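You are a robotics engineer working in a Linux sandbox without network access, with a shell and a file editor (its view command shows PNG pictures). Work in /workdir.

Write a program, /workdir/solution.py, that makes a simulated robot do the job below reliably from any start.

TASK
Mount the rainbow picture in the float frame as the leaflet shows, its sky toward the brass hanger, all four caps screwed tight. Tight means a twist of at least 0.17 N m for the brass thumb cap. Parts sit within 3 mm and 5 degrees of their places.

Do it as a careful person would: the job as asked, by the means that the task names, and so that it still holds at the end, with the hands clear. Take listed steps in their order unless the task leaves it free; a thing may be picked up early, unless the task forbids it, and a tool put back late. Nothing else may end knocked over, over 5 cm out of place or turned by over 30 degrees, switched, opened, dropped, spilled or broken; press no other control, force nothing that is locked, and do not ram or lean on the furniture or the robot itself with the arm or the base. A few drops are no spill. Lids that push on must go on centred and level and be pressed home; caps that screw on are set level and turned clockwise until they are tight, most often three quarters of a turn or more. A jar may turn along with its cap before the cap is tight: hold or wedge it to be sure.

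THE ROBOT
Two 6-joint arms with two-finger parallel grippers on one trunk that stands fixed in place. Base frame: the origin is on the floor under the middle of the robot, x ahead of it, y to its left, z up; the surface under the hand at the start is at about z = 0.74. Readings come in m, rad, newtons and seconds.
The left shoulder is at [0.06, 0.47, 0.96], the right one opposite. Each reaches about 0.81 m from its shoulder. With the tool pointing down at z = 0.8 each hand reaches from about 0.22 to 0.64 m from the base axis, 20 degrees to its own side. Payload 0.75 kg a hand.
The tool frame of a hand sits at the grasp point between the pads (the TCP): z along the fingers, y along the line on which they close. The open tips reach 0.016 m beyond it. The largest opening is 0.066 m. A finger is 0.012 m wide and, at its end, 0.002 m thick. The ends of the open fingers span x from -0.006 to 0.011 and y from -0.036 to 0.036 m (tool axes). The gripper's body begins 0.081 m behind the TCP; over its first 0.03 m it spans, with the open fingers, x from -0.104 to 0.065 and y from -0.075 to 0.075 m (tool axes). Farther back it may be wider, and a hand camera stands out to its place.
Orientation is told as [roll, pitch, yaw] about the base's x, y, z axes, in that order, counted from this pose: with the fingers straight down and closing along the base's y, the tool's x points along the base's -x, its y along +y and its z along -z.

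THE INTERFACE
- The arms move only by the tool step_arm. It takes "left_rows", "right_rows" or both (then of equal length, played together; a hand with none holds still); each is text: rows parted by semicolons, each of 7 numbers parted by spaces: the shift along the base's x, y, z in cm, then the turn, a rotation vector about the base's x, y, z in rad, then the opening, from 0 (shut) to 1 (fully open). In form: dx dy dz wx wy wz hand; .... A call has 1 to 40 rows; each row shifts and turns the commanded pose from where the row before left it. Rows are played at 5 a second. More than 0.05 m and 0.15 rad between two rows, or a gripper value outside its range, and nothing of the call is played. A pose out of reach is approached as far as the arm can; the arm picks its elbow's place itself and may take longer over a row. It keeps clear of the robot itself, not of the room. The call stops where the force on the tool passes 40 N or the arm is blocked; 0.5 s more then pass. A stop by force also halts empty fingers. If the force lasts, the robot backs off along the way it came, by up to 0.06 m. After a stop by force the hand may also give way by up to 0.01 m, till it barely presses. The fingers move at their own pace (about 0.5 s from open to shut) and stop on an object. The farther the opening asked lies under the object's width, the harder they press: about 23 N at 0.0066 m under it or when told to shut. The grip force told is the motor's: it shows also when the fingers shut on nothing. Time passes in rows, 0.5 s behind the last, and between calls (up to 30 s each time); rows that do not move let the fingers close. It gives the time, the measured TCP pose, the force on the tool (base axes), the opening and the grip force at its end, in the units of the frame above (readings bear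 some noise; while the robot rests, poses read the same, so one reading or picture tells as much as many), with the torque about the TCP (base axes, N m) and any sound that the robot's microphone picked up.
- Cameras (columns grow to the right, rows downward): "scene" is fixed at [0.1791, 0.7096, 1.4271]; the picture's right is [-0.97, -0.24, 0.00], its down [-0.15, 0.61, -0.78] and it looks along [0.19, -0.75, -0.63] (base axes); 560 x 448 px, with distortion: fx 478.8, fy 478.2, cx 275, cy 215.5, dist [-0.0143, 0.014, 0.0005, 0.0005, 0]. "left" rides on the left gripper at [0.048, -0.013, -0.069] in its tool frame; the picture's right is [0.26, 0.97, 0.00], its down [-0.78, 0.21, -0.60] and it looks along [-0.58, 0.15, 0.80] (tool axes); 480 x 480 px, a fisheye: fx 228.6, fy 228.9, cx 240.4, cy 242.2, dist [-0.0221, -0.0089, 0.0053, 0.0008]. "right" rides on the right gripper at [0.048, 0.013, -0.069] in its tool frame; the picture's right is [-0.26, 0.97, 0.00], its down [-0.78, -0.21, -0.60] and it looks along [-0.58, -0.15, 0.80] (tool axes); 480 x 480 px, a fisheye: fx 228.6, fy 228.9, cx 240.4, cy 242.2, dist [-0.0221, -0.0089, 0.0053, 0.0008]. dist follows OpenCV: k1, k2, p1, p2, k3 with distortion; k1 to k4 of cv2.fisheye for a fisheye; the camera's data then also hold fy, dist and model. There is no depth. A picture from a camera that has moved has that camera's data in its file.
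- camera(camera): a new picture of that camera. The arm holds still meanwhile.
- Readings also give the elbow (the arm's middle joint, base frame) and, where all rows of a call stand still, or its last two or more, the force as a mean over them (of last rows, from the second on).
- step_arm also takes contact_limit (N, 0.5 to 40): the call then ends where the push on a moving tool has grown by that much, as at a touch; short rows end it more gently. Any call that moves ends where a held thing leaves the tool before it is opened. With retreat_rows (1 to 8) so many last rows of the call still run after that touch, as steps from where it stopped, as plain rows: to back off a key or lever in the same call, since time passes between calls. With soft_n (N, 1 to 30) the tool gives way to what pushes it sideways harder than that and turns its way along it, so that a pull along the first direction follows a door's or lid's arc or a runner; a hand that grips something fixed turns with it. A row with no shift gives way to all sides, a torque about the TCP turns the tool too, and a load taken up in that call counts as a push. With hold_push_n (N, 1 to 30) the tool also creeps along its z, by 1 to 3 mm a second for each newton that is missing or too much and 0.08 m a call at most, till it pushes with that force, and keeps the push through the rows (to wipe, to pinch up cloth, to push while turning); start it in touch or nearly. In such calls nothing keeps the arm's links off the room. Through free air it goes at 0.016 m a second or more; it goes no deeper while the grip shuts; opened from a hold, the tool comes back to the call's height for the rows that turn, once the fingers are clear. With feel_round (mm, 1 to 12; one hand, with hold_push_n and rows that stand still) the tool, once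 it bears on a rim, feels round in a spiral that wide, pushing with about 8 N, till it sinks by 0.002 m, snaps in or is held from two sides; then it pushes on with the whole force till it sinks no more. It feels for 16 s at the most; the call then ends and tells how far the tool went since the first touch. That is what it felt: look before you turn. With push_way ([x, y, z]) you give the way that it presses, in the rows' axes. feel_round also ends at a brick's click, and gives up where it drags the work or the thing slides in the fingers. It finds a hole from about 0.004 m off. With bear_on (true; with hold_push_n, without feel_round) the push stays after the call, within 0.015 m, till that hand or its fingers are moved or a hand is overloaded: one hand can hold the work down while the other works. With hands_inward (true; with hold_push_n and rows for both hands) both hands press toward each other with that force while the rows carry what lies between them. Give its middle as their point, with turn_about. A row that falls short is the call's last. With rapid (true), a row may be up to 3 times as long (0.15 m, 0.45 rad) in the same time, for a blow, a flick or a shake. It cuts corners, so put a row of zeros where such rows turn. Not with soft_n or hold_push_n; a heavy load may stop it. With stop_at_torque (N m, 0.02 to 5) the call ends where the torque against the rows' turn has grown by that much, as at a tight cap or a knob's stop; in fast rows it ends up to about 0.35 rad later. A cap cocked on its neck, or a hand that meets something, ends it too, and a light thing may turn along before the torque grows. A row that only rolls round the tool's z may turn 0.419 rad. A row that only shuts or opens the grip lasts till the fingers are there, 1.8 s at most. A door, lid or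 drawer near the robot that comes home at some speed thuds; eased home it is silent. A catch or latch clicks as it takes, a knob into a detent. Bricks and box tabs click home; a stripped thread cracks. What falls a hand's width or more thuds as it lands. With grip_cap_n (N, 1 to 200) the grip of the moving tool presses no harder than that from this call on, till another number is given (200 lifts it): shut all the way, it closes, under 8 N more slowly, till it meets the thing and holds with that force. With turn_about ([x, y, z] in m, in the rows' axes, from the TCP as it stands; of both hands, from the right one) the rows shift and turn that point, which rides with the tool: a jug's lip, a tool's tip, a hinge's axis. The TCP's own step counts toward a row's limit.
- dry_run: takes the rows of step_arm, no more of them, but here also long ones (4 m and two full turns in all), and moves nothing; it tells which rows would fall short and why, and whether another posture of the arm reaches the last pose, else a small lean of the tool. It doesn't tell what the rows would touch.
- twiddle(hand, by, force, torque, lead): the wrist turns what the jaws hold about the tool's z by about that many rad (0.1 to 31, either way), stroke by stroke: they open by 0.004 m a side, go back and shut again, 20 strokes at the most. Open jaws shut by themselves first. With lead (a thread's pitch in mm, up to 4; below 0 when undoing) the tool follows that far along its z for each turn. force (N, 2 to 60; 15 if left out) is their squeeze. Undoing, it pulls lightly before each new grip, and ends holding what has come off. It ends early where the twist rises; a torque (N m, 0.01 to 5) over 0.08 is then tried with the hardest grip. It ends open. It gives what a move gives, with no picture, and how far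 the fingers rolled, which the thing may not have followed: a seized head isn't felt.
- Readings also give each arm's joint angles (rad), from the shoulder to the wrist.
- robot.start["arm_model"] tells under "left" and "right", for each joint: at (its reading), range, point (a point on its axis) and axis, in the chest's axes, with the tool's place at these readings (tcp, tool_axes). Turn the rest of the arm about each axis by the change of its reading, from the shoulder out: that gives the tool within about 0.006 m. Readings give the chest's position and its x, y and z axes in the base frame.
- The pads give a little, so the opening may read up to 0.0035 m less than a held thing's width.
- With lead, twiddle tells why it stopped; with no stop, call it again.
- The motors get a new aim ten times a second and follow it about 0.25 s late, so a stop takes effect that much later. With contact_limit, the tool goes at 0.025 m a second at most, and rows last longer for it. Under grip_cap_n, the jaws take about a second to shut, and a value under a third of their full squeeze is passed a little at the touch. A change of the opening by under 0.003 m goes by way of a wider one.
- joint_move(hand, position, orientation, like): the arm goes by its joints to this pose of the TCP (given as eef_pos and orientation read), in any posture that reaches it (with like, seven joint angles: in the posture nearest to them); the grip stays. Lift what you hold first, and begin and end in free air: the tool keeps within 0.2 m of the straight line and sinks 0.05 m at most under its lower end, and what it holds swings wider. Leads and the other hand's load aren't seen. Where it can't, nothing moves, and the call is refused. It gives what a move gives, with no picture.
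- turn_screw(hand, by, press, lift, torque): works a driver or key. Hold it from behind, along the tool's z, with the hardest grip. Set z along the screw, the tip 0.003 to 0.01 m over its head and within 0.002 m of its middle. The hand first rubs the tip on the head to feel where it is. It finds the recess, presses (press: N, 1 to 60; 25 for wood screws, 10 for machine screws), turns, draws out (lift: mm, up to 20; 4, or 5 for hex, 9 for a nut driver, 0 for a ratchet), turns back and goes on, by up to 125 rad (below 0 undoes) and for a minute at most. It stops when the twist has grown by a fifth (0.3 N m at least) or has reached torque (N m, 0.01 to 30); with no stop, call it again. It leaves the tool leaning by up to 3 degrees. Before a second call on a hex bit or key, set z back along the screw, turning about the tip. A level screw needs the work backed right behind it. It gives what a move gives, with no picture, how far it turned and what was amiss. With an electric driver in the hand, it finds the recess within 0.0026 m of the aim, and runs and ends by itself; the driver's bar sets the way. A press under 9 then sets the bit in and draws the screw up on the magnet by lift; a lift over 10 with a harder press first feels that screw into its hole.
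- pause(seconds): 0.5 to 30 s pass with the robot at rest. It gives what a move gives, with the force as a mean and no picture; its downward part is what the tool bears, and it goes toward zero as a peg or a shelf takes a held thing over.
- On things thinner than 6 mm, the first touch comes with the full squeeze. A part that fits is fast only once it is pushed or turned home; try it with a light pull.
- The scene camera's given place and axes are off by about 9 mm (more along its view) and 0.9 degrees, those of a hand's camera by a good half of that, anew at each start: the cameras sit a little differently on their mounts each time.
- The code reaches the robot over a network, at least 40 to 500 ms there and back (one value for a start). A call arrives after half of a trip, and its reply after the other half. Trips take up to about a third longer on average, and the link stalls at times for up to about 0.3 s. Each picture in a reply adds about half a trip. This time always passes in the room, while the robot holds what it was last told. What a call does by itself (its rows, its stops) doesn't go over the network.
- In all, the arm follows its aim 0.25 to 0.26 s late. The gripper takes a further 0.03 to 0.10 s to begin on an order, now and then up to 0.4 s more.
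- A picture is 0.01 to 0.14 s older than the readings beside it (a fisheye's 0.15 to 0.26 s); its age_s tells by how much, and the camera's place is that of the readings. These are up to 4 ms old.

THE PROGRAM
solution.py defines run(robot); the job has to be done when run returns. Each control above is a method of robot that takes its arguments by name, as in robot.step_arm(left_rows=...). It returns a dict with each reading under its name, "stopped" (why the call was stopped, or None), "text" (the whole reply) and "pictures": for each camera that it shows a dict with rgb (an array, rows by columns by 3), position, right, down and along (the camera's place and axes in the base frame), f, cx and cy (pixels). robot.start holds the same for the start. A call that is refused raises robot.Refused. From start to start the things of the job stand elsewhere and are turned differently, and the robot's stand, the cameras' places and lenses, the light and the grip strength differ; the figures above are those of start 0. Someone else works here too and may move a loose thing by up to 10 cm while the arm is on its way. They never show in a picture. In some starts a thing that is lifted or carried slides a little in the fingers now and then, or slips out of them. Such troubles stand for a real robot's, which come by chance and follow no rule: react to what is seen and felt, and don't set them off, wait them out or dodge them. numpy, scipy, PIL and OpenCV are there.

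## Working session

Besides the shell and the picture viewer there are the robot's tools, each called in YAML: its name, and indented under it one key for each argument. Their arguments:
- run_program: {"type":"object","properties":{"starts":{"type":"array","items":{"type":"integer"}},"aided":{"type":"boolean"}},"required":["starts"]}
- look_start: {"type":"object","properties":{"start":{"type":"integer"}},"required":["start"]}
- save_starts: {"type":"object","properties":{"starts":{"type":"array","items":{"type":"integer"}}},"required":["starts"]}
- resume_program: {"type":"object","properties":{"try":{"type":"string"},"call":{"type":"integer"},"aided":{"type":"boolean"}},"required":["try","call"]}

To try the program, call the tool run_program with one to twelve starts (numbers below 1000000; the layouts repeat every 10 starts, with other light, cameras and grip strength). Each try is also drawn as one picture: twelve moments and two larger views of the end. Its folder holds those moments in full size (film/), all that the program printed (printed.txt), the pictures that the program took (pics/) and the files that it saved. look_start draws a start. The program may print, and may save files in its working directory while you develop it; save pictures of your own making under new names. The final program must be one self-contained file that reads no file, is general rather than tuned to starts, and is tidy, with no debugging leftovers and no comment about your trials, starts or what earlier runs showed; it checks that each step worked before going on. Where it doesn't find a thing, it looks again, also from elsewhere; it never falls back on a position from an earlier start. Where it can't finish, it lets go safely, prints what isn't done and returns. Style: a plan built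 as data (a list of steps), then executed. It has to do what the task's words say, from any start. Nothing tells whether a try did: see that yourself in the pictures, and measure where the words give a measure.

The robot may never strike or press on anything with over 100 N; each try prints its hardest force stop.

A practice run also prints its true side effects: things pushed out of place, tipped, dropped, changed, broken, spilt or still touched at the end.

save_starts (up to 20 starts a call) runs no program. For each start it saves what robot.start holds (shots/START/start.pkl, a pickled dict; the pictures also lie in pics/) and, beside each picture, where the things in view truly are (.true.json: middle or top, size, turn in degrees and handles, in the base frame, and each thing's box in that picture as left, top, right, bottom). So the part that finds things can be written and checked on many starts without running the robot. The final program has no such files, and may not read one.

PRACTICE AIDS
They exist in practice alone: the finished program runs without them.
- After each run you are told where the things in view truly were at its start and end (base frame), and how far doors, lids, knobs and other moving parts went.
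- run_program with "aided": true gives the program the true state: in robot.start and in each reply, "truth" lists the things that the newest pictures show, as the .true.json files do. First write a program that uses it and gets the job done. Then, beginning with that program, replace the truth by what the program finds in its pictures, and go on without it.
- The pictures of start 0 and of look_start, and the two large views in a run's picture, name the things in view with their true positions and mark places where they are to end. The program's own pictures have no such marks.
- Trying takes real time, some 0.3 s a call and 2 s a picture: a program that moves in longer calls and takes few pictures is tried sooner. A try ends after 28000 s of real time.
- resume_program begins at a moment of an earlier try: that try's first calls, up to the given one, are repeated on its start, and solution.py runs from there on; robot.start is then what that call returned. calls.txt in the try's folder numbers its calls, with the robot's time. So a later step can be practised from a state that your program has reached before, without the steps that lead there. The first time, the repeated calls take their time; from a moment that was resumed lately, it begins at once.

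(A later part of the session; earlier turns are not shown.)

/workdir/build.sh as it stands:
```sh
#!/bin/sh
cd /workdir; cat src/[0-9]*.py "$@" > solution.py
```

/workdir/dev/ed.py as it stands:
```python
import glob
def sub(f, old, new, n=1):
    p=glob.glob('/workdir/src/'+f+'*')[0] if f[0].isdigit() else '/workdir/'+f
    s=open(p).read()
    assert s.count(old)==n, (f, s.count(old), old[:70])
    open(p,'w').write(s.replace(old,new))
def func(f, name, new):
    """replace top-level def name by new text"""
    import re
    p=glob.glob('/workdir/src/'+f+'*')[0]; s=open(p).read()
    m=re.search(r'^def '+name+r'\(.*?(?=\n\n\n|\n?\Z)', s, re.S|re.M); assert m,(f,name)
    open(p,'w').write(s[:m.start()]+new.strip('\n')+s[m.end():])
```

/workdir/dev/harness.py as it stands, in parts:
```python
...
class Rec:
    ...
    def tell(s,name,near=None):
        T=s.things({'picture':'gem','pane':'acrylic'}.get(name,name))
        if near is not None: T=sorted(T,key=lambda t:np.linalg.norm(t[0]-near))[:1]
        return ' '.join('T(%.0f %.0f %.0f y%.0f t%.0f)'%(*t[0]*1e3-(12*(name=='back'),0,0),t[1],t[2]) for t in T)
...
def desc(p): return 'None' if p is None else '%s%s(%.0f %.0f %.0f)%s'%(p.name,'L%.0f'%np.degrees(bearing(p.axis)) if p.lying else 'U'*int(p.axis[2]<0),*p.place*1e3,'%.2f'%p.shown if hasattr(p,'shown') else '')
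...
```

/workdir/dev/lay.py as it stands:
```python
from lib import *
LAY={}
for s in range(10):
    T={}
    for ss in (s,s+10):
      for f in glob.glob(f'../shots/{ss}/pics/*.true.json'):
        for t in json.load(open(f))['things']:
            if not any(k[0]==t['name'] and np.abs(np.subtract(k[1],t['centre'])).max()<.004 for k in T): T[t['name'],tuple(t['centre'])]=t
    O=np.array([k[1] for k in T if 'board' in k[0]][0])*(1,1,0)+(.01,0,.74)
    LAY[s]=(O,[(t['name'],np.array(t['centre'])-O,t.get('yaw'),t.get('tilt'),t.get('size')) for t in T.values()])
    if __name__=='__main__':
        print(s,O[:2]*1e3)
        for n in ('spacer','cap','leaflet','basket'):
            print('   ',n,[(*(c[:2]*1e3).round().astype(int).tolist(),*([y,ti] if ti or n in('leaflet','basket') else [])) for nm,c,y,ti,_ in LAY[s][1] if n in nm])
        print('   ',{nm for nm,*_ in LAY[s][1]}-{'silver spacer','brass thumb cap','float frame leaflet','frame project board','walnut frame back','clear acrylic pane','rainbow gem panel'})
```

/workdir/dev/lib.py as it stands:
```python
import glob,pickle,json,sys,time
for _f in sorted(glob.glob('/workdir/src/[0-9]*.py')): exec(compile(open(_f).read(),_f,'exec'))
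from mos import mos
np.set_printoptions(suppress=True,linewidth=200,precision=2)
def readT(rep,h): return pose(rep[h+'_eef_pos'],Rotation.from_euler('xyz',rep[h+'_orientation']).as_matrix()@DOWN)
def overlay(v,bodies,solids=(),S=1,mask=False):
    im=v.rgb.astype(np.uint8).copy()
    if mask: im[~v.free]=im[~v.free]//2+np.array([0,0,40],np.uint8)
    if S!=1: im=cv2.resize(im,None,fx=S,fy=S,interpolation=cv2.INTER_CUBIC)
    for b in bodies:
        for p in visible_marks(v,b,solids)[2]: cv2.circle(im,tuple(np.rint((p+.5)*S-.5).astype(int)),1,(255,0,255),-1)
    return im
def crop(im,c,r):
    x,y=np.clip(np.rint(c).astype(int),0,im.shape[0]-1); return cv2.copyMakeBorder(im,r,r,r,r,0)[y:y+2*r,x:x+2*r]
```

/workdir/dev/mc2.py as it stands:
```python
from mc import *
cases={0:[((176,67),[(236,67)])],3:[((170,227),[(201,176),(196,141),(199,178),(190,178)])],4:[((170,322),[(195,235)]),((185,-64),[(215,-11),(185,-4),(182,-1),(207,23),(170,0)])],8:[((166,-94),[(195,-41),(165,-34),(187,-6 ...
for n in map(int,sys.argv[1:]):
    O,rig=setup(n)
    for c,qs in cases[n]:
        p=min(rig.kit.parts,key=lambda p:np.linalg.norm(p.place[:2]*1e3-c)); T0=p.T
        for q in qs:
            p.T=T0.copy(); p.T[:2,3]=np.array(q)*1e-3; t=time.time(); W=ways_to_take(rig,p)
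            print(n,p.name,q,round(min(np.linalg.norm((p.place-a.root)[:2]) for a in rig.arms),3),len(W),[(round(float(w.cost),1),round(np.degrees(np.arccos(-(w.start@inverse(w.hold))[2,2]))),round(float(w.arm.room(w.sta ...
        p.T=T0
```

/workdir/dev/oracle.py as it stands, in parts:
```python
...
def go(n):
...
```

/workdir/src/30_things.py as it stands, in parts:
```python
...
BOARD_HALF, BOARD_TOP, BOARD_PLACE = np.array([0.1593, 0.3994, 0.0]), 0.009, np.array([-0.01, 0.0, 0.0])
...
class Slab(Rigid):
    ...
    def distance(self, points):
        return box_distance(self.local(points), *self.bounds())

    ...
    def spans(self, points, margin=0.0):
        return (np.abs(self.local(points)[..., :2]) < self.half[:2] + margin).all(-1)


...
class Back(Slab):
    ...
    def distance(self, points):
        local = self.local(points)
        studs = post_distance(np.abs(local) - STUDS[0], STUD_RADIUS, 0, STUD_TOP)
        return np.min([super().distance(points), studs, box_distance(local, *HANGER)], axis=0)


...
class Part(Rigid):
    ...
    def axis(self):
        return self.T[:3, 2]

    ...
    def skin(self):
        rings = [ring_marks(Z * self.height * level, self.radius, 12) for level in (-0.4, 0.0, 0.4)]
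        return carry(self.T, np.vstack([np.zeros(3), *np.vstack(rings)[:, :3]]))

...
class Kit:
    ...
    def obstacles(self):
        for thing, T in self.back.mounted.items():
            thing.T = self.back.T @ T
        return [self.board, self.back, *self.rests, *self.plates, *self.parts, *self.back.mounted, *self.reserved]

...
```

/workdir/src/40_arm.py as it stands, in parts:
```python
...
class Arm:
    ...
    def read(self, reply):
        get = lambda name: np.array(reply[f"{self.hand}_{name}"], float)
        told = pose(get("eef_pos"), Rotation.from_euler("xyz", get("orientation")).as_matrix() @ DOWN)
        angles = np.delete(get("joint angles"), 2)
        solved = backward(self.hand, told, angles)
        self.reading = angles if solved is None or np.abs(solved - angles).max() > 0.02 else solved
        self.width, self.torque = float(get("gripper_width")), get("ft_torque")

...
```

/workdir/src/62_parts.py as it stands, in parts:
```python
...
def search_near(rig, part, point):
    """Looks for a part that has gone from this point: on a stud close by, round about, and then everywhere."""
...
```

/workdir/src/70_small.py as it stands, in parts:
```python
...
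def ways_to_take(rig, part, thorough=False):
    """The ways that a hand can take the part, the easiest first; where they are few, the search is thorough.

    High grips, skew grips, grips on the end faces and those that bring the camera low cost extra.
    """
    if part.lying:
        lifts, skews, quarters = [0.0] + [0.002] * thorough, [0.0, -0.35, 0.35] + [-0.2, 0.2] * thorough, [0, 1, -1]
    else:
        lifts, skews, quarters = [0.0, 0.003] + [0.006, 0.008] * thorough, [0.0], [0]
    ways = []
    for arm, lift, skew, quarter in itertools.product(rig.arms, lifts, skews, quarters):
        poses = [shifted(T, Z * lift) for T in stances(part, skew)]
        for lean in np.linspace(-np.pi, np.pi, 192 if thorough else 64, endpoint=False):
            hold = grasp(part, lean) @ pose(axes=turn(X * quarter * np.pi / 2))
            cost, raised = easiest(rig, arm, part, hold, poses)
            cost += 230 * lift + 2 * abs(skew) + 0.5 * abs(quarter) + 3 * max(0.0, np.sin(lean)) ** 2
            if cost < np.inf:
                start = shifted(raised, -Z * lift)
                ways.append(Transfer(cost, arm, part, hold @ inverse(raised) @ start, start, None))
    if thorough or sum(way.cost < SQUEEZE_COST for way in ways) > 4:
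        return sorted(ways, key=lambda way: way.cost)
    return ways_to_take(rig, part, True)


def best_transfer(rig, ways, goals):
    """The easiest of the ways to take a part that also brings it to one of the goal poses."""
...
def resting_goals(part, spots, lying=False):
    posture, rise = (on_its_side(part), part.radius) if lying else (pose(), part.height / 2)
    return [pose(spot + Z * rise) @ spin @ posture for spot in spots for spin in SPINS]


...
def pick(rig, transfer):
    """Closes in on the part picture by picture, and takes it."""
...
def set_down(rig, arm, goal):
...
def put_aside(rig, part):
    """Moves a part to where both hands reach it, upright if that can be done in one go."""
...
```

```bash
cd /workdir/dev && python - <<'EOF'
from ed import *
sub('70','''        lifts, skews, quarters = [0.0, 0.003] + [0.006, 0.008] * thorough, [0.0], [0]
''','''        flank = part.height / 2 - part.chamfer
        lifts, skews, quarters = [0.0, 0.003] + [0.7 * flank, 0.95 * flank] * thorough, [0.0], [0]
''')
EOF
cd ..; ./build.sh; cd dev; (OMP_NUM_THREADS=1 python mc2.py 0 3 8 > mc1.txt 2>&1 &  OMP_NUM_THREADS=1  python oracle.py 8 4 > mc2.txt 2>&1; wait); cat mc1.txt; grep -v 'A cap' mc2.txt; cat e20.py; cat resume.py
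```

```text
0 cap (236, 67) 0.74 13 [(7.7, 51, 0.001), (8.0, 51, 0.009), (8.1, 51, 0.011)] 2
3 spacer (201, 176) 0.746 0 [] 3
3 spacer (196, 141) 0.746 0 [] 3
3 spacer (199, 178) 0.743 4 [(5.4, 52, 0.003), (5.6, 54, 0.004), (7.2, 52, 0.003)] 3
3 spacer (190, 178) 0.736 44 [(3.2, 49, 0.001), (3.4, 51, 0.012), (3.6, 49, 0.008)] 3
8 cap (195, -41) 0.741 2 [(22.0, 52, 0.0), (22.2, 54, 0.007)] 1
8 cap (165, -34) 0.719 16 [(16.3, 45, 0.006), (16.3, 47, 0.019), (16.5, 45, 0.008)] 2
8 cap (187, -6) 0.753 0 [] 1
8 cap (180, -30) 0.734 9 [(5.2, 47, 0.015), (5.3, 47, 0.018), (5.4, 45, 0.001)] 2
layout 8
 survey views 12 12
   spacer [ 88 158]  left cost 0.54 lean -28 (28.0, 0.24) (28.0, 0.2) [60 85 57] [0. 0. 1.]
   spacer [-150   47]  right cost 0.08 lean -11 (11.0, 0.23) (11.0, 0.24) [ 60 -85  57] [0. 0. 1.]
   spacer [ 31 370]  left cost 0.04 lean -6 (6.0, 0.38) (6.0, 0.21) [-60  85  57] [0. 0. 1.]
   spacer [-36 421] L left cost 1.72 lean -56 (34.0, 0.46) (56.0, 0.14) [-60 -85  57] [0. 0. 1.]
   cap [166 -94]  right cost 2.16 lean -34 (34.0, 0.09) (34.0, 0.21) [-135   60   16] [0. 0. 1.]
   cap [-135   60]  left cost 0.52 lean -28 (28.0, 0.24) (28.0, 0.21) [60 85 59] [0. 0. 1.]
   cap [  27 -144]  right cost 0.08 lean -11 (11.0, 0.25) (11.0, 0.24) [ 60 -85  59] [0. 0. 1.]
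   cap [  42 -219]  right cost 0.17 lean -17 (17.0, 0.22) (17.0, 0.24) [-60  85  59] [0. 0. 1.]
   cap [  33 -290]  right cost 0.00 lean -0 (0.0, 0.46) (0.0, 0.5) [-60 -85  59] [0. 0. 1.]
The picture is mounted.
 sim 1588 cpu 110
layout 4
 survey views 12 12
   spacer [185 -64] L right cost 3.44 lean -49 (41.0, 0.06) (49.0, 0.28) [-135   89   18] [0. 0. 1.]
   spacer [131 206]  left cost 1.24 lean -39 (39.0, 0.17) (39.0, 0.17) [60 85 57] [0. 0. 1.]
   spacer [170 322] L left cost 1.95 lean -45 (45.0, 0.16) (45.0, 0.31) [-135  150   18] [0. 0. 1.]
   spacer [-135  150]  right cost 0.08 lean -11 (11.0, 0.22) (11.0, 0.25) [ 60 -85  57] [0. 0. 1.]
   spacer [-156  298]  left cost 0.17 lean -17 (17.0, 0.57) (17.0, 0.22) [-60  85  57] [0. 0. 1.]
   spacer [-135   89]  right cost 0.00 lean -0 (0.0, 0.28) (0.0, 0.59) [-60 -85  57] [0. 0. 1.]
   cap [ 108 -330]  right cost 0.62 lean -28 (28.0, 0.23) (28.0, 0.17) [60 85 59] [0. 0. 1.]
   cap [-143  -25]  right cost 0.00 lean -0 (0.0, 0.57) (0.0, 0.22) [ 60 -85  59] [0. 0. 1.]
   cap [ 110 -277]  right cost 0.03 lean -6 (6.0, 0.23) (6.0, 0.22) [-60  85  59] [0. 0. 1.]
   cap [  25 -331]  right cost 0.00 lean -0 (0.0, 0.52) (0.0, 0.59) [-60 -85  59] [0. 0. 1.]
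The picture is mounted.
 sim 1540 cpu 108

# ======== emulated faults (dev)
SIG={0: [[-0.04, 0.398], [0.173, 0.193], [-0.076, 0.378], [0.097, 0.295], [0.233, -0.304], [0.177, 0.067], [0.113, -0.159], [0.105, -0.294]], 1: [[0.076, 0.384], [-0.161, 0.237], [-0.014, 0.144], [0.128, 0.213], [-0.16, 0.037], [0.164, -0.114], [0.077, -0.165], [0.037, -0.267]], 2: [[0.168, 0.238], [-0.133, 0.139], [0.02, 0.285], [-0.143, -0.05], [0.138, -0.206], [0.122, -0.415], [-0.141, -0.124], [0.024, -0.434]], 3: [[-0.14, 0.136], [0.171, 0.228], [-0.131, 0.053], [-0.167, 0.227], [0.047, -0.155], [0.163, -0.119], [0.046, -0.213], [0.001, -0.145]], 4: [[0.17, 0.322], [0.131, 0.206], [0.186, -0.064], [-0.156, 0.298], [0.111, -0.277], [-0.143, -0.025], [0.025, -0.331], [0.109, -0.33]], 5: [[0.129, 0.422], [0.189, 0.237], [0.148, 0.36], [-0.068, 0.385], [-0.163, -0.198], [0.06, -0.327], [-0.009, -0.392], [0.057, -0.146]], 6: [[-0.129, 0.098], [0.171, 0.381], [0.171, 0.25], [0.032, 0.184], [-0.132, -0.023], [-0.096, -0.15], [0.144, -0.21], [0.059, -0.257]], 7: [[0.119, 0.393], [0.113, 0.264], [0.165, 0.312], [0.033, 0.343], [0.081, -0.144], [0.034, -0.273], [0.052, -0.395], [0.133, -0.26]], 8: [[0.031, 0.37], [0.089, 0.158], [-0.037, 0.421], [-0.15, 0.047], [0.027, -0.144], [0.042, -0.219], [0.033, -0.29], [0.166, -0.094]], 9: [[0.141, 0.185], [0.083, 0.25], [0.174, 0.339], [-0.012, 0.157], [-0.128, -0.082], [-0.141, -0.012], [-0.119, -0.129], [-0.026, -0.39]]}
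def faults(R):
    P=[t[0][:2] for t in R.things('cap')+R.things('spacer')]
    lay=min(SIG,key=lambda k:sum(np.linalg.norm(np.array(SIG[k])-p,axis=1).min() for p in P)); R.say('layout',lay)
    G=globals(); done=set()
    def once(key):
        if key in done: return False
        done.add(key); R.say('FAULT',key); return True
    def drop(rig,arm):
        rig.follow(arm,[(arm.T,.012),(shifted(arm.T,-arm.T[:3,2]*.03),.012),(shifted(arm.T,-arm.T[:3,2]*.035),.012),(shifted(arm.T,-arm.T[:3,2]*.035),0.)]); rig.grip(arm,0.)
    mv=Rig.move
    def move(rig,arm,*goals,**k):
        import sys
        who=sys._getframe(1).f_code.co_name; nm=arm.load.name if arm.load else ''
        if who=='lift_plate' and (lay,nm) in((0,'picture'),(1,'pane'),(2,'picture'),(5,'pane')) and once('drop'):
            mv(rig,arm,*goals[:1+(lay>1)]); drop(rig,arm); return False
        return mv(rig,arm,*goals,**k)
    Rig.move=move
    wp=G['watch_plate']
    def watch_plate(rig,holder,slip):
        if (lay,holder.load.name) in((6,'picture'),(7,'pane')) and once('unseen'): raise Trouble('emulated unseen')
        return wp(rig,holder,slip)
    G['watch_plate']=watch_plate
    fp=G['fit_plate']
    def fit_plate(kit,plate,*a):
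        import sys
        r=fp(kit,plate,*a)
        return 0 if lay==9 and sys._getframe(1).f_code.co_name=='seat_plate' and once('seat'+plate.name) else r
    if lay==9: G['fit_plate']=fit_plate
    so=G['slip_on']
    def slip_on(rig,arm,index,axes):
        return False if lay==9 and index==1 and once('slipon'+arm.load.name) else so(rig,arm,index,axes)
    G['slip_on']=slip_on
TRACERS=[faults]

# ======== dev resume: state from the truth (aided), plan from step FROM on
def rig_from_truth(robot):
    rig=Rig(robot); kit=rig.kit
    for c in ('scene','left','right'):
        for t in robot.camera(camera=c)['truth']:
            if not any(t['name']==u['name'] and np.linalg.norm(np.subtract(t['centre'],u['centre']))<.004 for u in ALL): ALL.append(t)
    R.truth=ALL; R.O=np.array([t for t in ALL if 'board' in t['name']][0]['centre'])*(1,1,0)+(.01,0,.74)
    c,y,_=R.things('back')[0]; A=turn(Z*np.radians(y+90)); kit.back.T=pose(c*(1,1,0)-A@X*.012,A); kit.back.play=.002
    for kind,name in((Panel,'gem'),(Pane,'acrylic')):
        c,y,_=R.things(name)[0]; p=kind(pose(c-Z*.002,turn(Z*np.radians(y+90)))); kit.known[kind]=p
        if np.linalg.norm((c-kit.back.place)[:2])<.01: p.T=shifted(kit.back.T,Z*kind.seat); kit.back.mount(p)
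        else: p.play=.002; kit.plates.append(p)
    for kind in(Spacer,Cap):
        for c,y,t in R.things(kind.name):
            p=kind(pose(c)); on=[i for i in range(4) if np.linalg.norm((kit.back.stud(i)-c)[:2])<.005]
            if on: p.T=pose(kit.back.stud(on[0],kind.rest)); kit.back.mount(p)
            elif t<20: kit.parts.append(p)
    if kit.known[Pane] in kit.back.mounted:
        for i in range(4):
            if not kit.back.on_stud(Spacer,i): kit.back.mount(Spacer(pose(kit.back.stud(i,Spacer.rest))))
    for arm in rig.arms: arm.base=pose(-R.O); arm.opening=min(arm.width,FULL_WIDTH)
    for arm in rig.arms:
        rig.clear_way(arm)
        for tw,d in((0,.2),(1.2,.16),(-1.2,.16)): rig.look_at(arm,np.array([-.03,-SIDE[arm.hand]*.1,.02]),d,tw)
    return rig
ALL=[]
def run(robot):
    rig=rig_from_truth(robot)
    left=list(itertools.dropwhile(lambda step:perform(rig,*step),PLAN[FROM:])); let_go(rig); print('left',len(left))
```

```bash
cd /workdir/dev && cat > e21.py <<'EOF'

# ======== marginal picks (dev)
def awkward(rig,k):
    kit=rig.kit; rng=np.random.default_rng(int(abs(rig.robot.start['left_eef_pos'][0])*1e4)+k*77+len(kit.parts)+int(R.t))
    kind,lying=[(Spacer,False),(Spacer,True),(Cap,False),(Spacer,True),(Cap,True),(Spacer,False)][k]
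    cands=[(p,ways_to_take(rig,p)) for p in kit.parts if isinstance(p,kind) and not p.lying and (p.axis[2]>0 or kind is Spacer)]
    for _ in range(4000):
        s=np.array([rng.uniform(.163,.205),rng.uniform(-.15,.33),0]) if k<4 else np.array([rng.uniform(-.15,.15),rng.uniform(-.4,.4),BOARD_TOP])
        d=min(np.linalg.norm((s-a.root)[:2]) for a in rig.arms)
        if k<4 and not .71-_*1e-4<d<.745: continue
        G=resting_goals(kind,[s],lying); G=[G[rng.integers(36)]] if lying else G; q=kind(G[0])
        c=min(t.distance(q.skin()).min() for t in kit.obstacles() if t is not kit.board)
        if c<.003 or k>3 and c>.009 or any(p.spans(s) for p in kit.plates): continue
        W=ways_to_take(rig,q)
        if not W or W[0].cost<(3 if k<4 else 1.2)-_*.004: continue
        t=min((best_transfer(rig,w,G) for p,w in cands),key=lambda t:t.cost)
        if t.cost<np.inf: break
    else: return R.say('NONE')
    R.say('AWKWARD',k,desc(q),'d',d*1e3,'cost',W[0].cost,len(W),t.cost)
    pick(rig,t); set_down(rig,t.arm,t.goal); kit.parts.remove(t.part); search_near(rig,t.part,s); rig.spot=s
def fetch(rig):
    if getattr(rig,'spot',None) is None: return
    p=min(rig.kit.parts,key=lambda p:np.linalg.norm(p.place-rig.spot)); R.say('FETCH',desc(p),R.tell(p.name,rig.spot))
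    if np.linalg.norm(p.place-rig.spot)<.06: put_aside(rig,p); R.say('FETCHED',desc(p),R.tell(p.name,p.place))
    rig.spot=None
PLAN=PLAN[:2]+[s for k in range(6) for s in (('awkward',awkward,k),('fetch',fetch))]
ATTEMPTS=3
EOF
cat > or2.py <<'EOF'
import sys; args=sys.argv[1:]; sys.argv=sys.argv[:1]
from oracle import *
import oracle
exec(open('e21.py').read(),G)
class RR:
    t=0
    say=staticmethod(print); tell=staticmethod(lambda*a:'')
G['R']=RR; G['desc']=lambda p:(p.name,p.lying,np.int32(p.place*1e3)); oracle.PLAN=G['PLAN']
G['search_near']=lambda rig,part,s:rig.kit.parts.append(part)
for n in args: go(int(n))
EOF
cd ..; ./build.sh; cd dev; (OMP_NUM_THREADS=1 timeout 500 python or2.py 4 > mc1.txt 2>&1 &  OMP_NUM_THREADS=1 timeout 500 python or2.py 3 > mc2.txt 2>&1; wait); cat mc1.txt mc2.txt | cut -c1-170
```

```text
layout 4
 survey views 12 12
AWKWARD 0 ('spacer', np.False_, array([187, 204,   9], dtype=int32)) d 733.1378750662657 cost 3.8628156598433736 42 5.931153944391237
   spacer [131 206]  left cost 5.93 lean 51 (51.0, 0.16) (51.0, 0.01) [187 204   9] [0. 0. 1.]
FETCH ('spacer', np.False_, array([187, 204,   9], dtype=int32)) 
   spacer [187 204]  left cost 4.99 lean 47 (47.0, 0.01) (47.0, 0.29) [-135   89   18] [0. 0. 1.]
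FETCHED ('spacer', np.False_, array([-135,   89,   18], dtype=int32)) 
AWKWARD 1 ('spacer', np.True_, array([185, 189,   9], dtype=int32)) d 738.739052505172 cost 3.4154289061949865 4 5.256779941152475
   spacer [-135   89]  left cost 5.26 lean 141 (39.0, 0.35) (51.0, 0.02) [185 189   9] [0. 0. 1.]
FETCH ('spacer', np.True_, array([185, 189,   9], dtype=int32)) 
   spacer [185 189] L left cost 3.89 lean -39 (51.0, 0.0) (39.0, 0.35) [-135   89   18] [0. 0. 1.]
FETCHED ('spacer', np.False_, array([-135,   89,   18], dtype=int32)) 
AWKWARD 2 ('cap', np.False_, array([198, 248,   7], dtype=int32)) d 721.7100051044108 cost 3.089204241420206 8 3.561480233269215
   cap [-143  -25]  left cost 3.56 lean -39 (39.0, 0.22) (39.0, 0.0) [198 248   7] [0. 0. 1.]
FETCH ('cap', np.False_, array([198, 248,   7], dtype=int32)) 
   cap [198 248]  left cost 3.56 lean -39 (39.0, 0.0) (39.0, 0.26) [-135   30   16] [0. 0. 1.]
FETCHED ('cap', np.False_, array([-135,   30,   16], dtype=int32)) 
AWKWARD 3 ('spacer', np.True_, array([204, 287,   9], dtype=int32)) d 709.9450593382857 cost 2.534131237517263 18 5.563372337113699
   spacer [-156  298]  left cost 5.56 lean 51 (51.0, 0.31) (39.0, 0.07) [204 287   9] [-0.35  0.35  1.  ]
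FETCH ('spacer', np.True_, array([204, 287,   9], dtype=int32)) 
   spacer [204 287] L left cost 3.84 lean -45 (45.0, 0.1) (45.0, 0.17) [-135  -30   18] [0. 0. 1.]
FETCHED ('spacer', np.False_, array([-135,  -30,   18], dtype=int32)) 
AWKWARD 4 ('cap', np.True_, array([  -1, -385,   20], dtype=int32)) d 443.838664643821 cost 1.8200780707562878 82 5.533136913285127
   cap [-135   30]  right cost 5.53 lean 51 (51.0, 0.47) (34.0, 0.19) [  -1 -385   20] [0. 0. 1.]
FETCH ('cap', np.True_, array([  -1, -385,   20], dtype=int32)) 
   cap [  -1 -385] L right cost 3.49 lean -45 (40.0, 0.12) (45.0, 0.38) [-135   30   16] [ 0.71 -0.71  1.  ]
FETCHED ('cap', np.False_, array([-135,   30,   16], dtype=int32)) 
AWKWARD 5 ('spacer', np.False_, array([ 16, 234,  18], dtype=int32)) d 573.2946177416906 cost 1.6484660143069774 50 14.210576599199959
   spacer [-135   89]  left cost 14.21 lean 6 (6.0, 0.22) (6.0, 0.09) [ 16 234  18] [0. 0. 1.]
FETCH ('spacer', np.False_, array([ 16, 234,  18], dtype=int32)) 
   spacer [ 16 234]  left cost 1.66 lean -4 (4.0, 0.11) (4.0, 0.22) [-135   89   18] [0.35 0.35 1.  ]
FETCHED ('spacer', np.False_, array([-135,   89,   18], dtype=int32)) 
The picture is mounted.
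 sim 389 cpu 303
layout 3
 survey views 12 12
AWKWARD 0 ('spacer', np.False_, array([183, 195,   9], dtype=int32)) d 720.5541473306707 cost 3.3917083272909605 12 3.8471831219864026
   spacer [170 227]  left cost 3.85 lean -39 (39.0, 0.13) (39.0, 0.01) [183 195   9] [0. 0. 1.]
FETCH ('spacer', np.False_, array([183, 195,   9], dtype=int32)) 
   spacer [183 195]  left cost 3.04 lean -39 (39.0, 0.01) (39.0, 0.18) [ 65 180  18] [0. 0. 1.]
FETCHED ('spacer', np.False_, array([ 65, 180,  18], dtype=int32)) 
AWKWARD 1 ('spacer', np.True_, array([169, 117,   9], dtype=int32)) d 711.0547252442167 cost 16.94517951018096 26 22.7508667532988
   spacer [-131   53]  right cost 22.75 lean 135 (45.0, 0.23) (45.0, 0.01) [169 117   9] [0. 0. 1.]
FETCH ('spacer', np.True_, array([169, 117,   9], dtype=int32)) 
   spacer [169 117] L right cost 19.66 lean -43 (47.0, 0.01) (43.0, 0.22) [-135   60   18] [-1.  0.  1.]
FETCHED ('spacer', np.False_, array([-135,   60,   18], dtype=int32)) 
AWKWARD 2 ('cap', np.False_, array([179, 134,   7], dtype=int32)) d 729.7087529893455 cost 4.49722546247273 14 5.1140757375408095
   cap [  46 -155]  right cost 5.11 lean 45 (45.0, 0.27) (45.0, 0.01) [179 134   7] [0. 0. 1.]
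FETCH ('cap', np.False_, array([179, 134,   7], dtype=int32)) 
   cap [179 134]  right cost 5.11 lean 45 (45.0, 0.01) (45.0, 0.43) [-135    0   16] [0. 0. 1.]
FETCHED ('cap', np.False_, array([-135,    0,   16], dtype=int32)) 
AWKWARD 3 ('spacer', np.True_, array([190, 113,   9], dtype=int32)) d 725.7331834619414 cost 3.1277369969962536 54 5.436590691852592
   spacer [-135   60]  right cost 5.44 lean 135 (45.0, 0.2) (45.0, 0.03) [190 113   9] [0. 0. 1.]
FETCH ('spacer', np.True_, array([190, 113,   9], dtype=int32)) 
   spacer [190 113] L right cost 3.94 lean -45 (45.0, 0.03) (45.0, 0.2) [-135   60   18] [0. 0. 1.]
FETCHED ('spacer', np.False_, array([-135,   60,   18], dtype=int32)) 
AWKWARD 4 ('cap', np.True_, array([ -61, -381,   20], dtype=int32)) d 340.4379030543219 cost 1.9534799850787148 18 6.9578588393193925
   cap [  45 -213]  right cost 6.96 lean 39 (39.0, 0.34) (46.0, 0.43) [ -61 -381   20] [0. 0. 1.]
FETCH ('cap', np.True_, array([ -61, -381,   20], dtype=int32)) 
   cap [ -61 -381] L right cost 4.57 lean -39 (46.0, 0.3) (39.0, 0.18) [115 150  16] [-0.  -0.5  1. ]
FETCHED ('cap', np.False_, array([115, 150,  16], dtype=int32)) 
AWKWARD 5 ('spacer', np.False_, array([ 15, 253,  18], dtype=int32)) d 553.9443750932835 cost 0.8747800407842702 16 0.913333182976028
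   spacer [-140  136]  left cost 0.91 lean -11 (11.0, 0.37) (11.0, 0.1) [ 15 253  18] [0. 0. 1.]
FETCH ('spacer', np.False_, array([ 15, 253,  18], dtype=int32)) 
   spacer [ 15 253]  left cost 0.91 lean -11 (11.0, 0.1) (11.0, 0.24) [-135  120   18] [0.35 0.35 1.  ]
FETCHED ('spacer', np.False_, array([-135,  120,   18], dtype=int32)) 
The picture is mounted.
 sim 367 cpu 408
```

```bash
cd /workdir && ./build.sh dev/e21.py dev/harness.py
```

```text
(no output)
```

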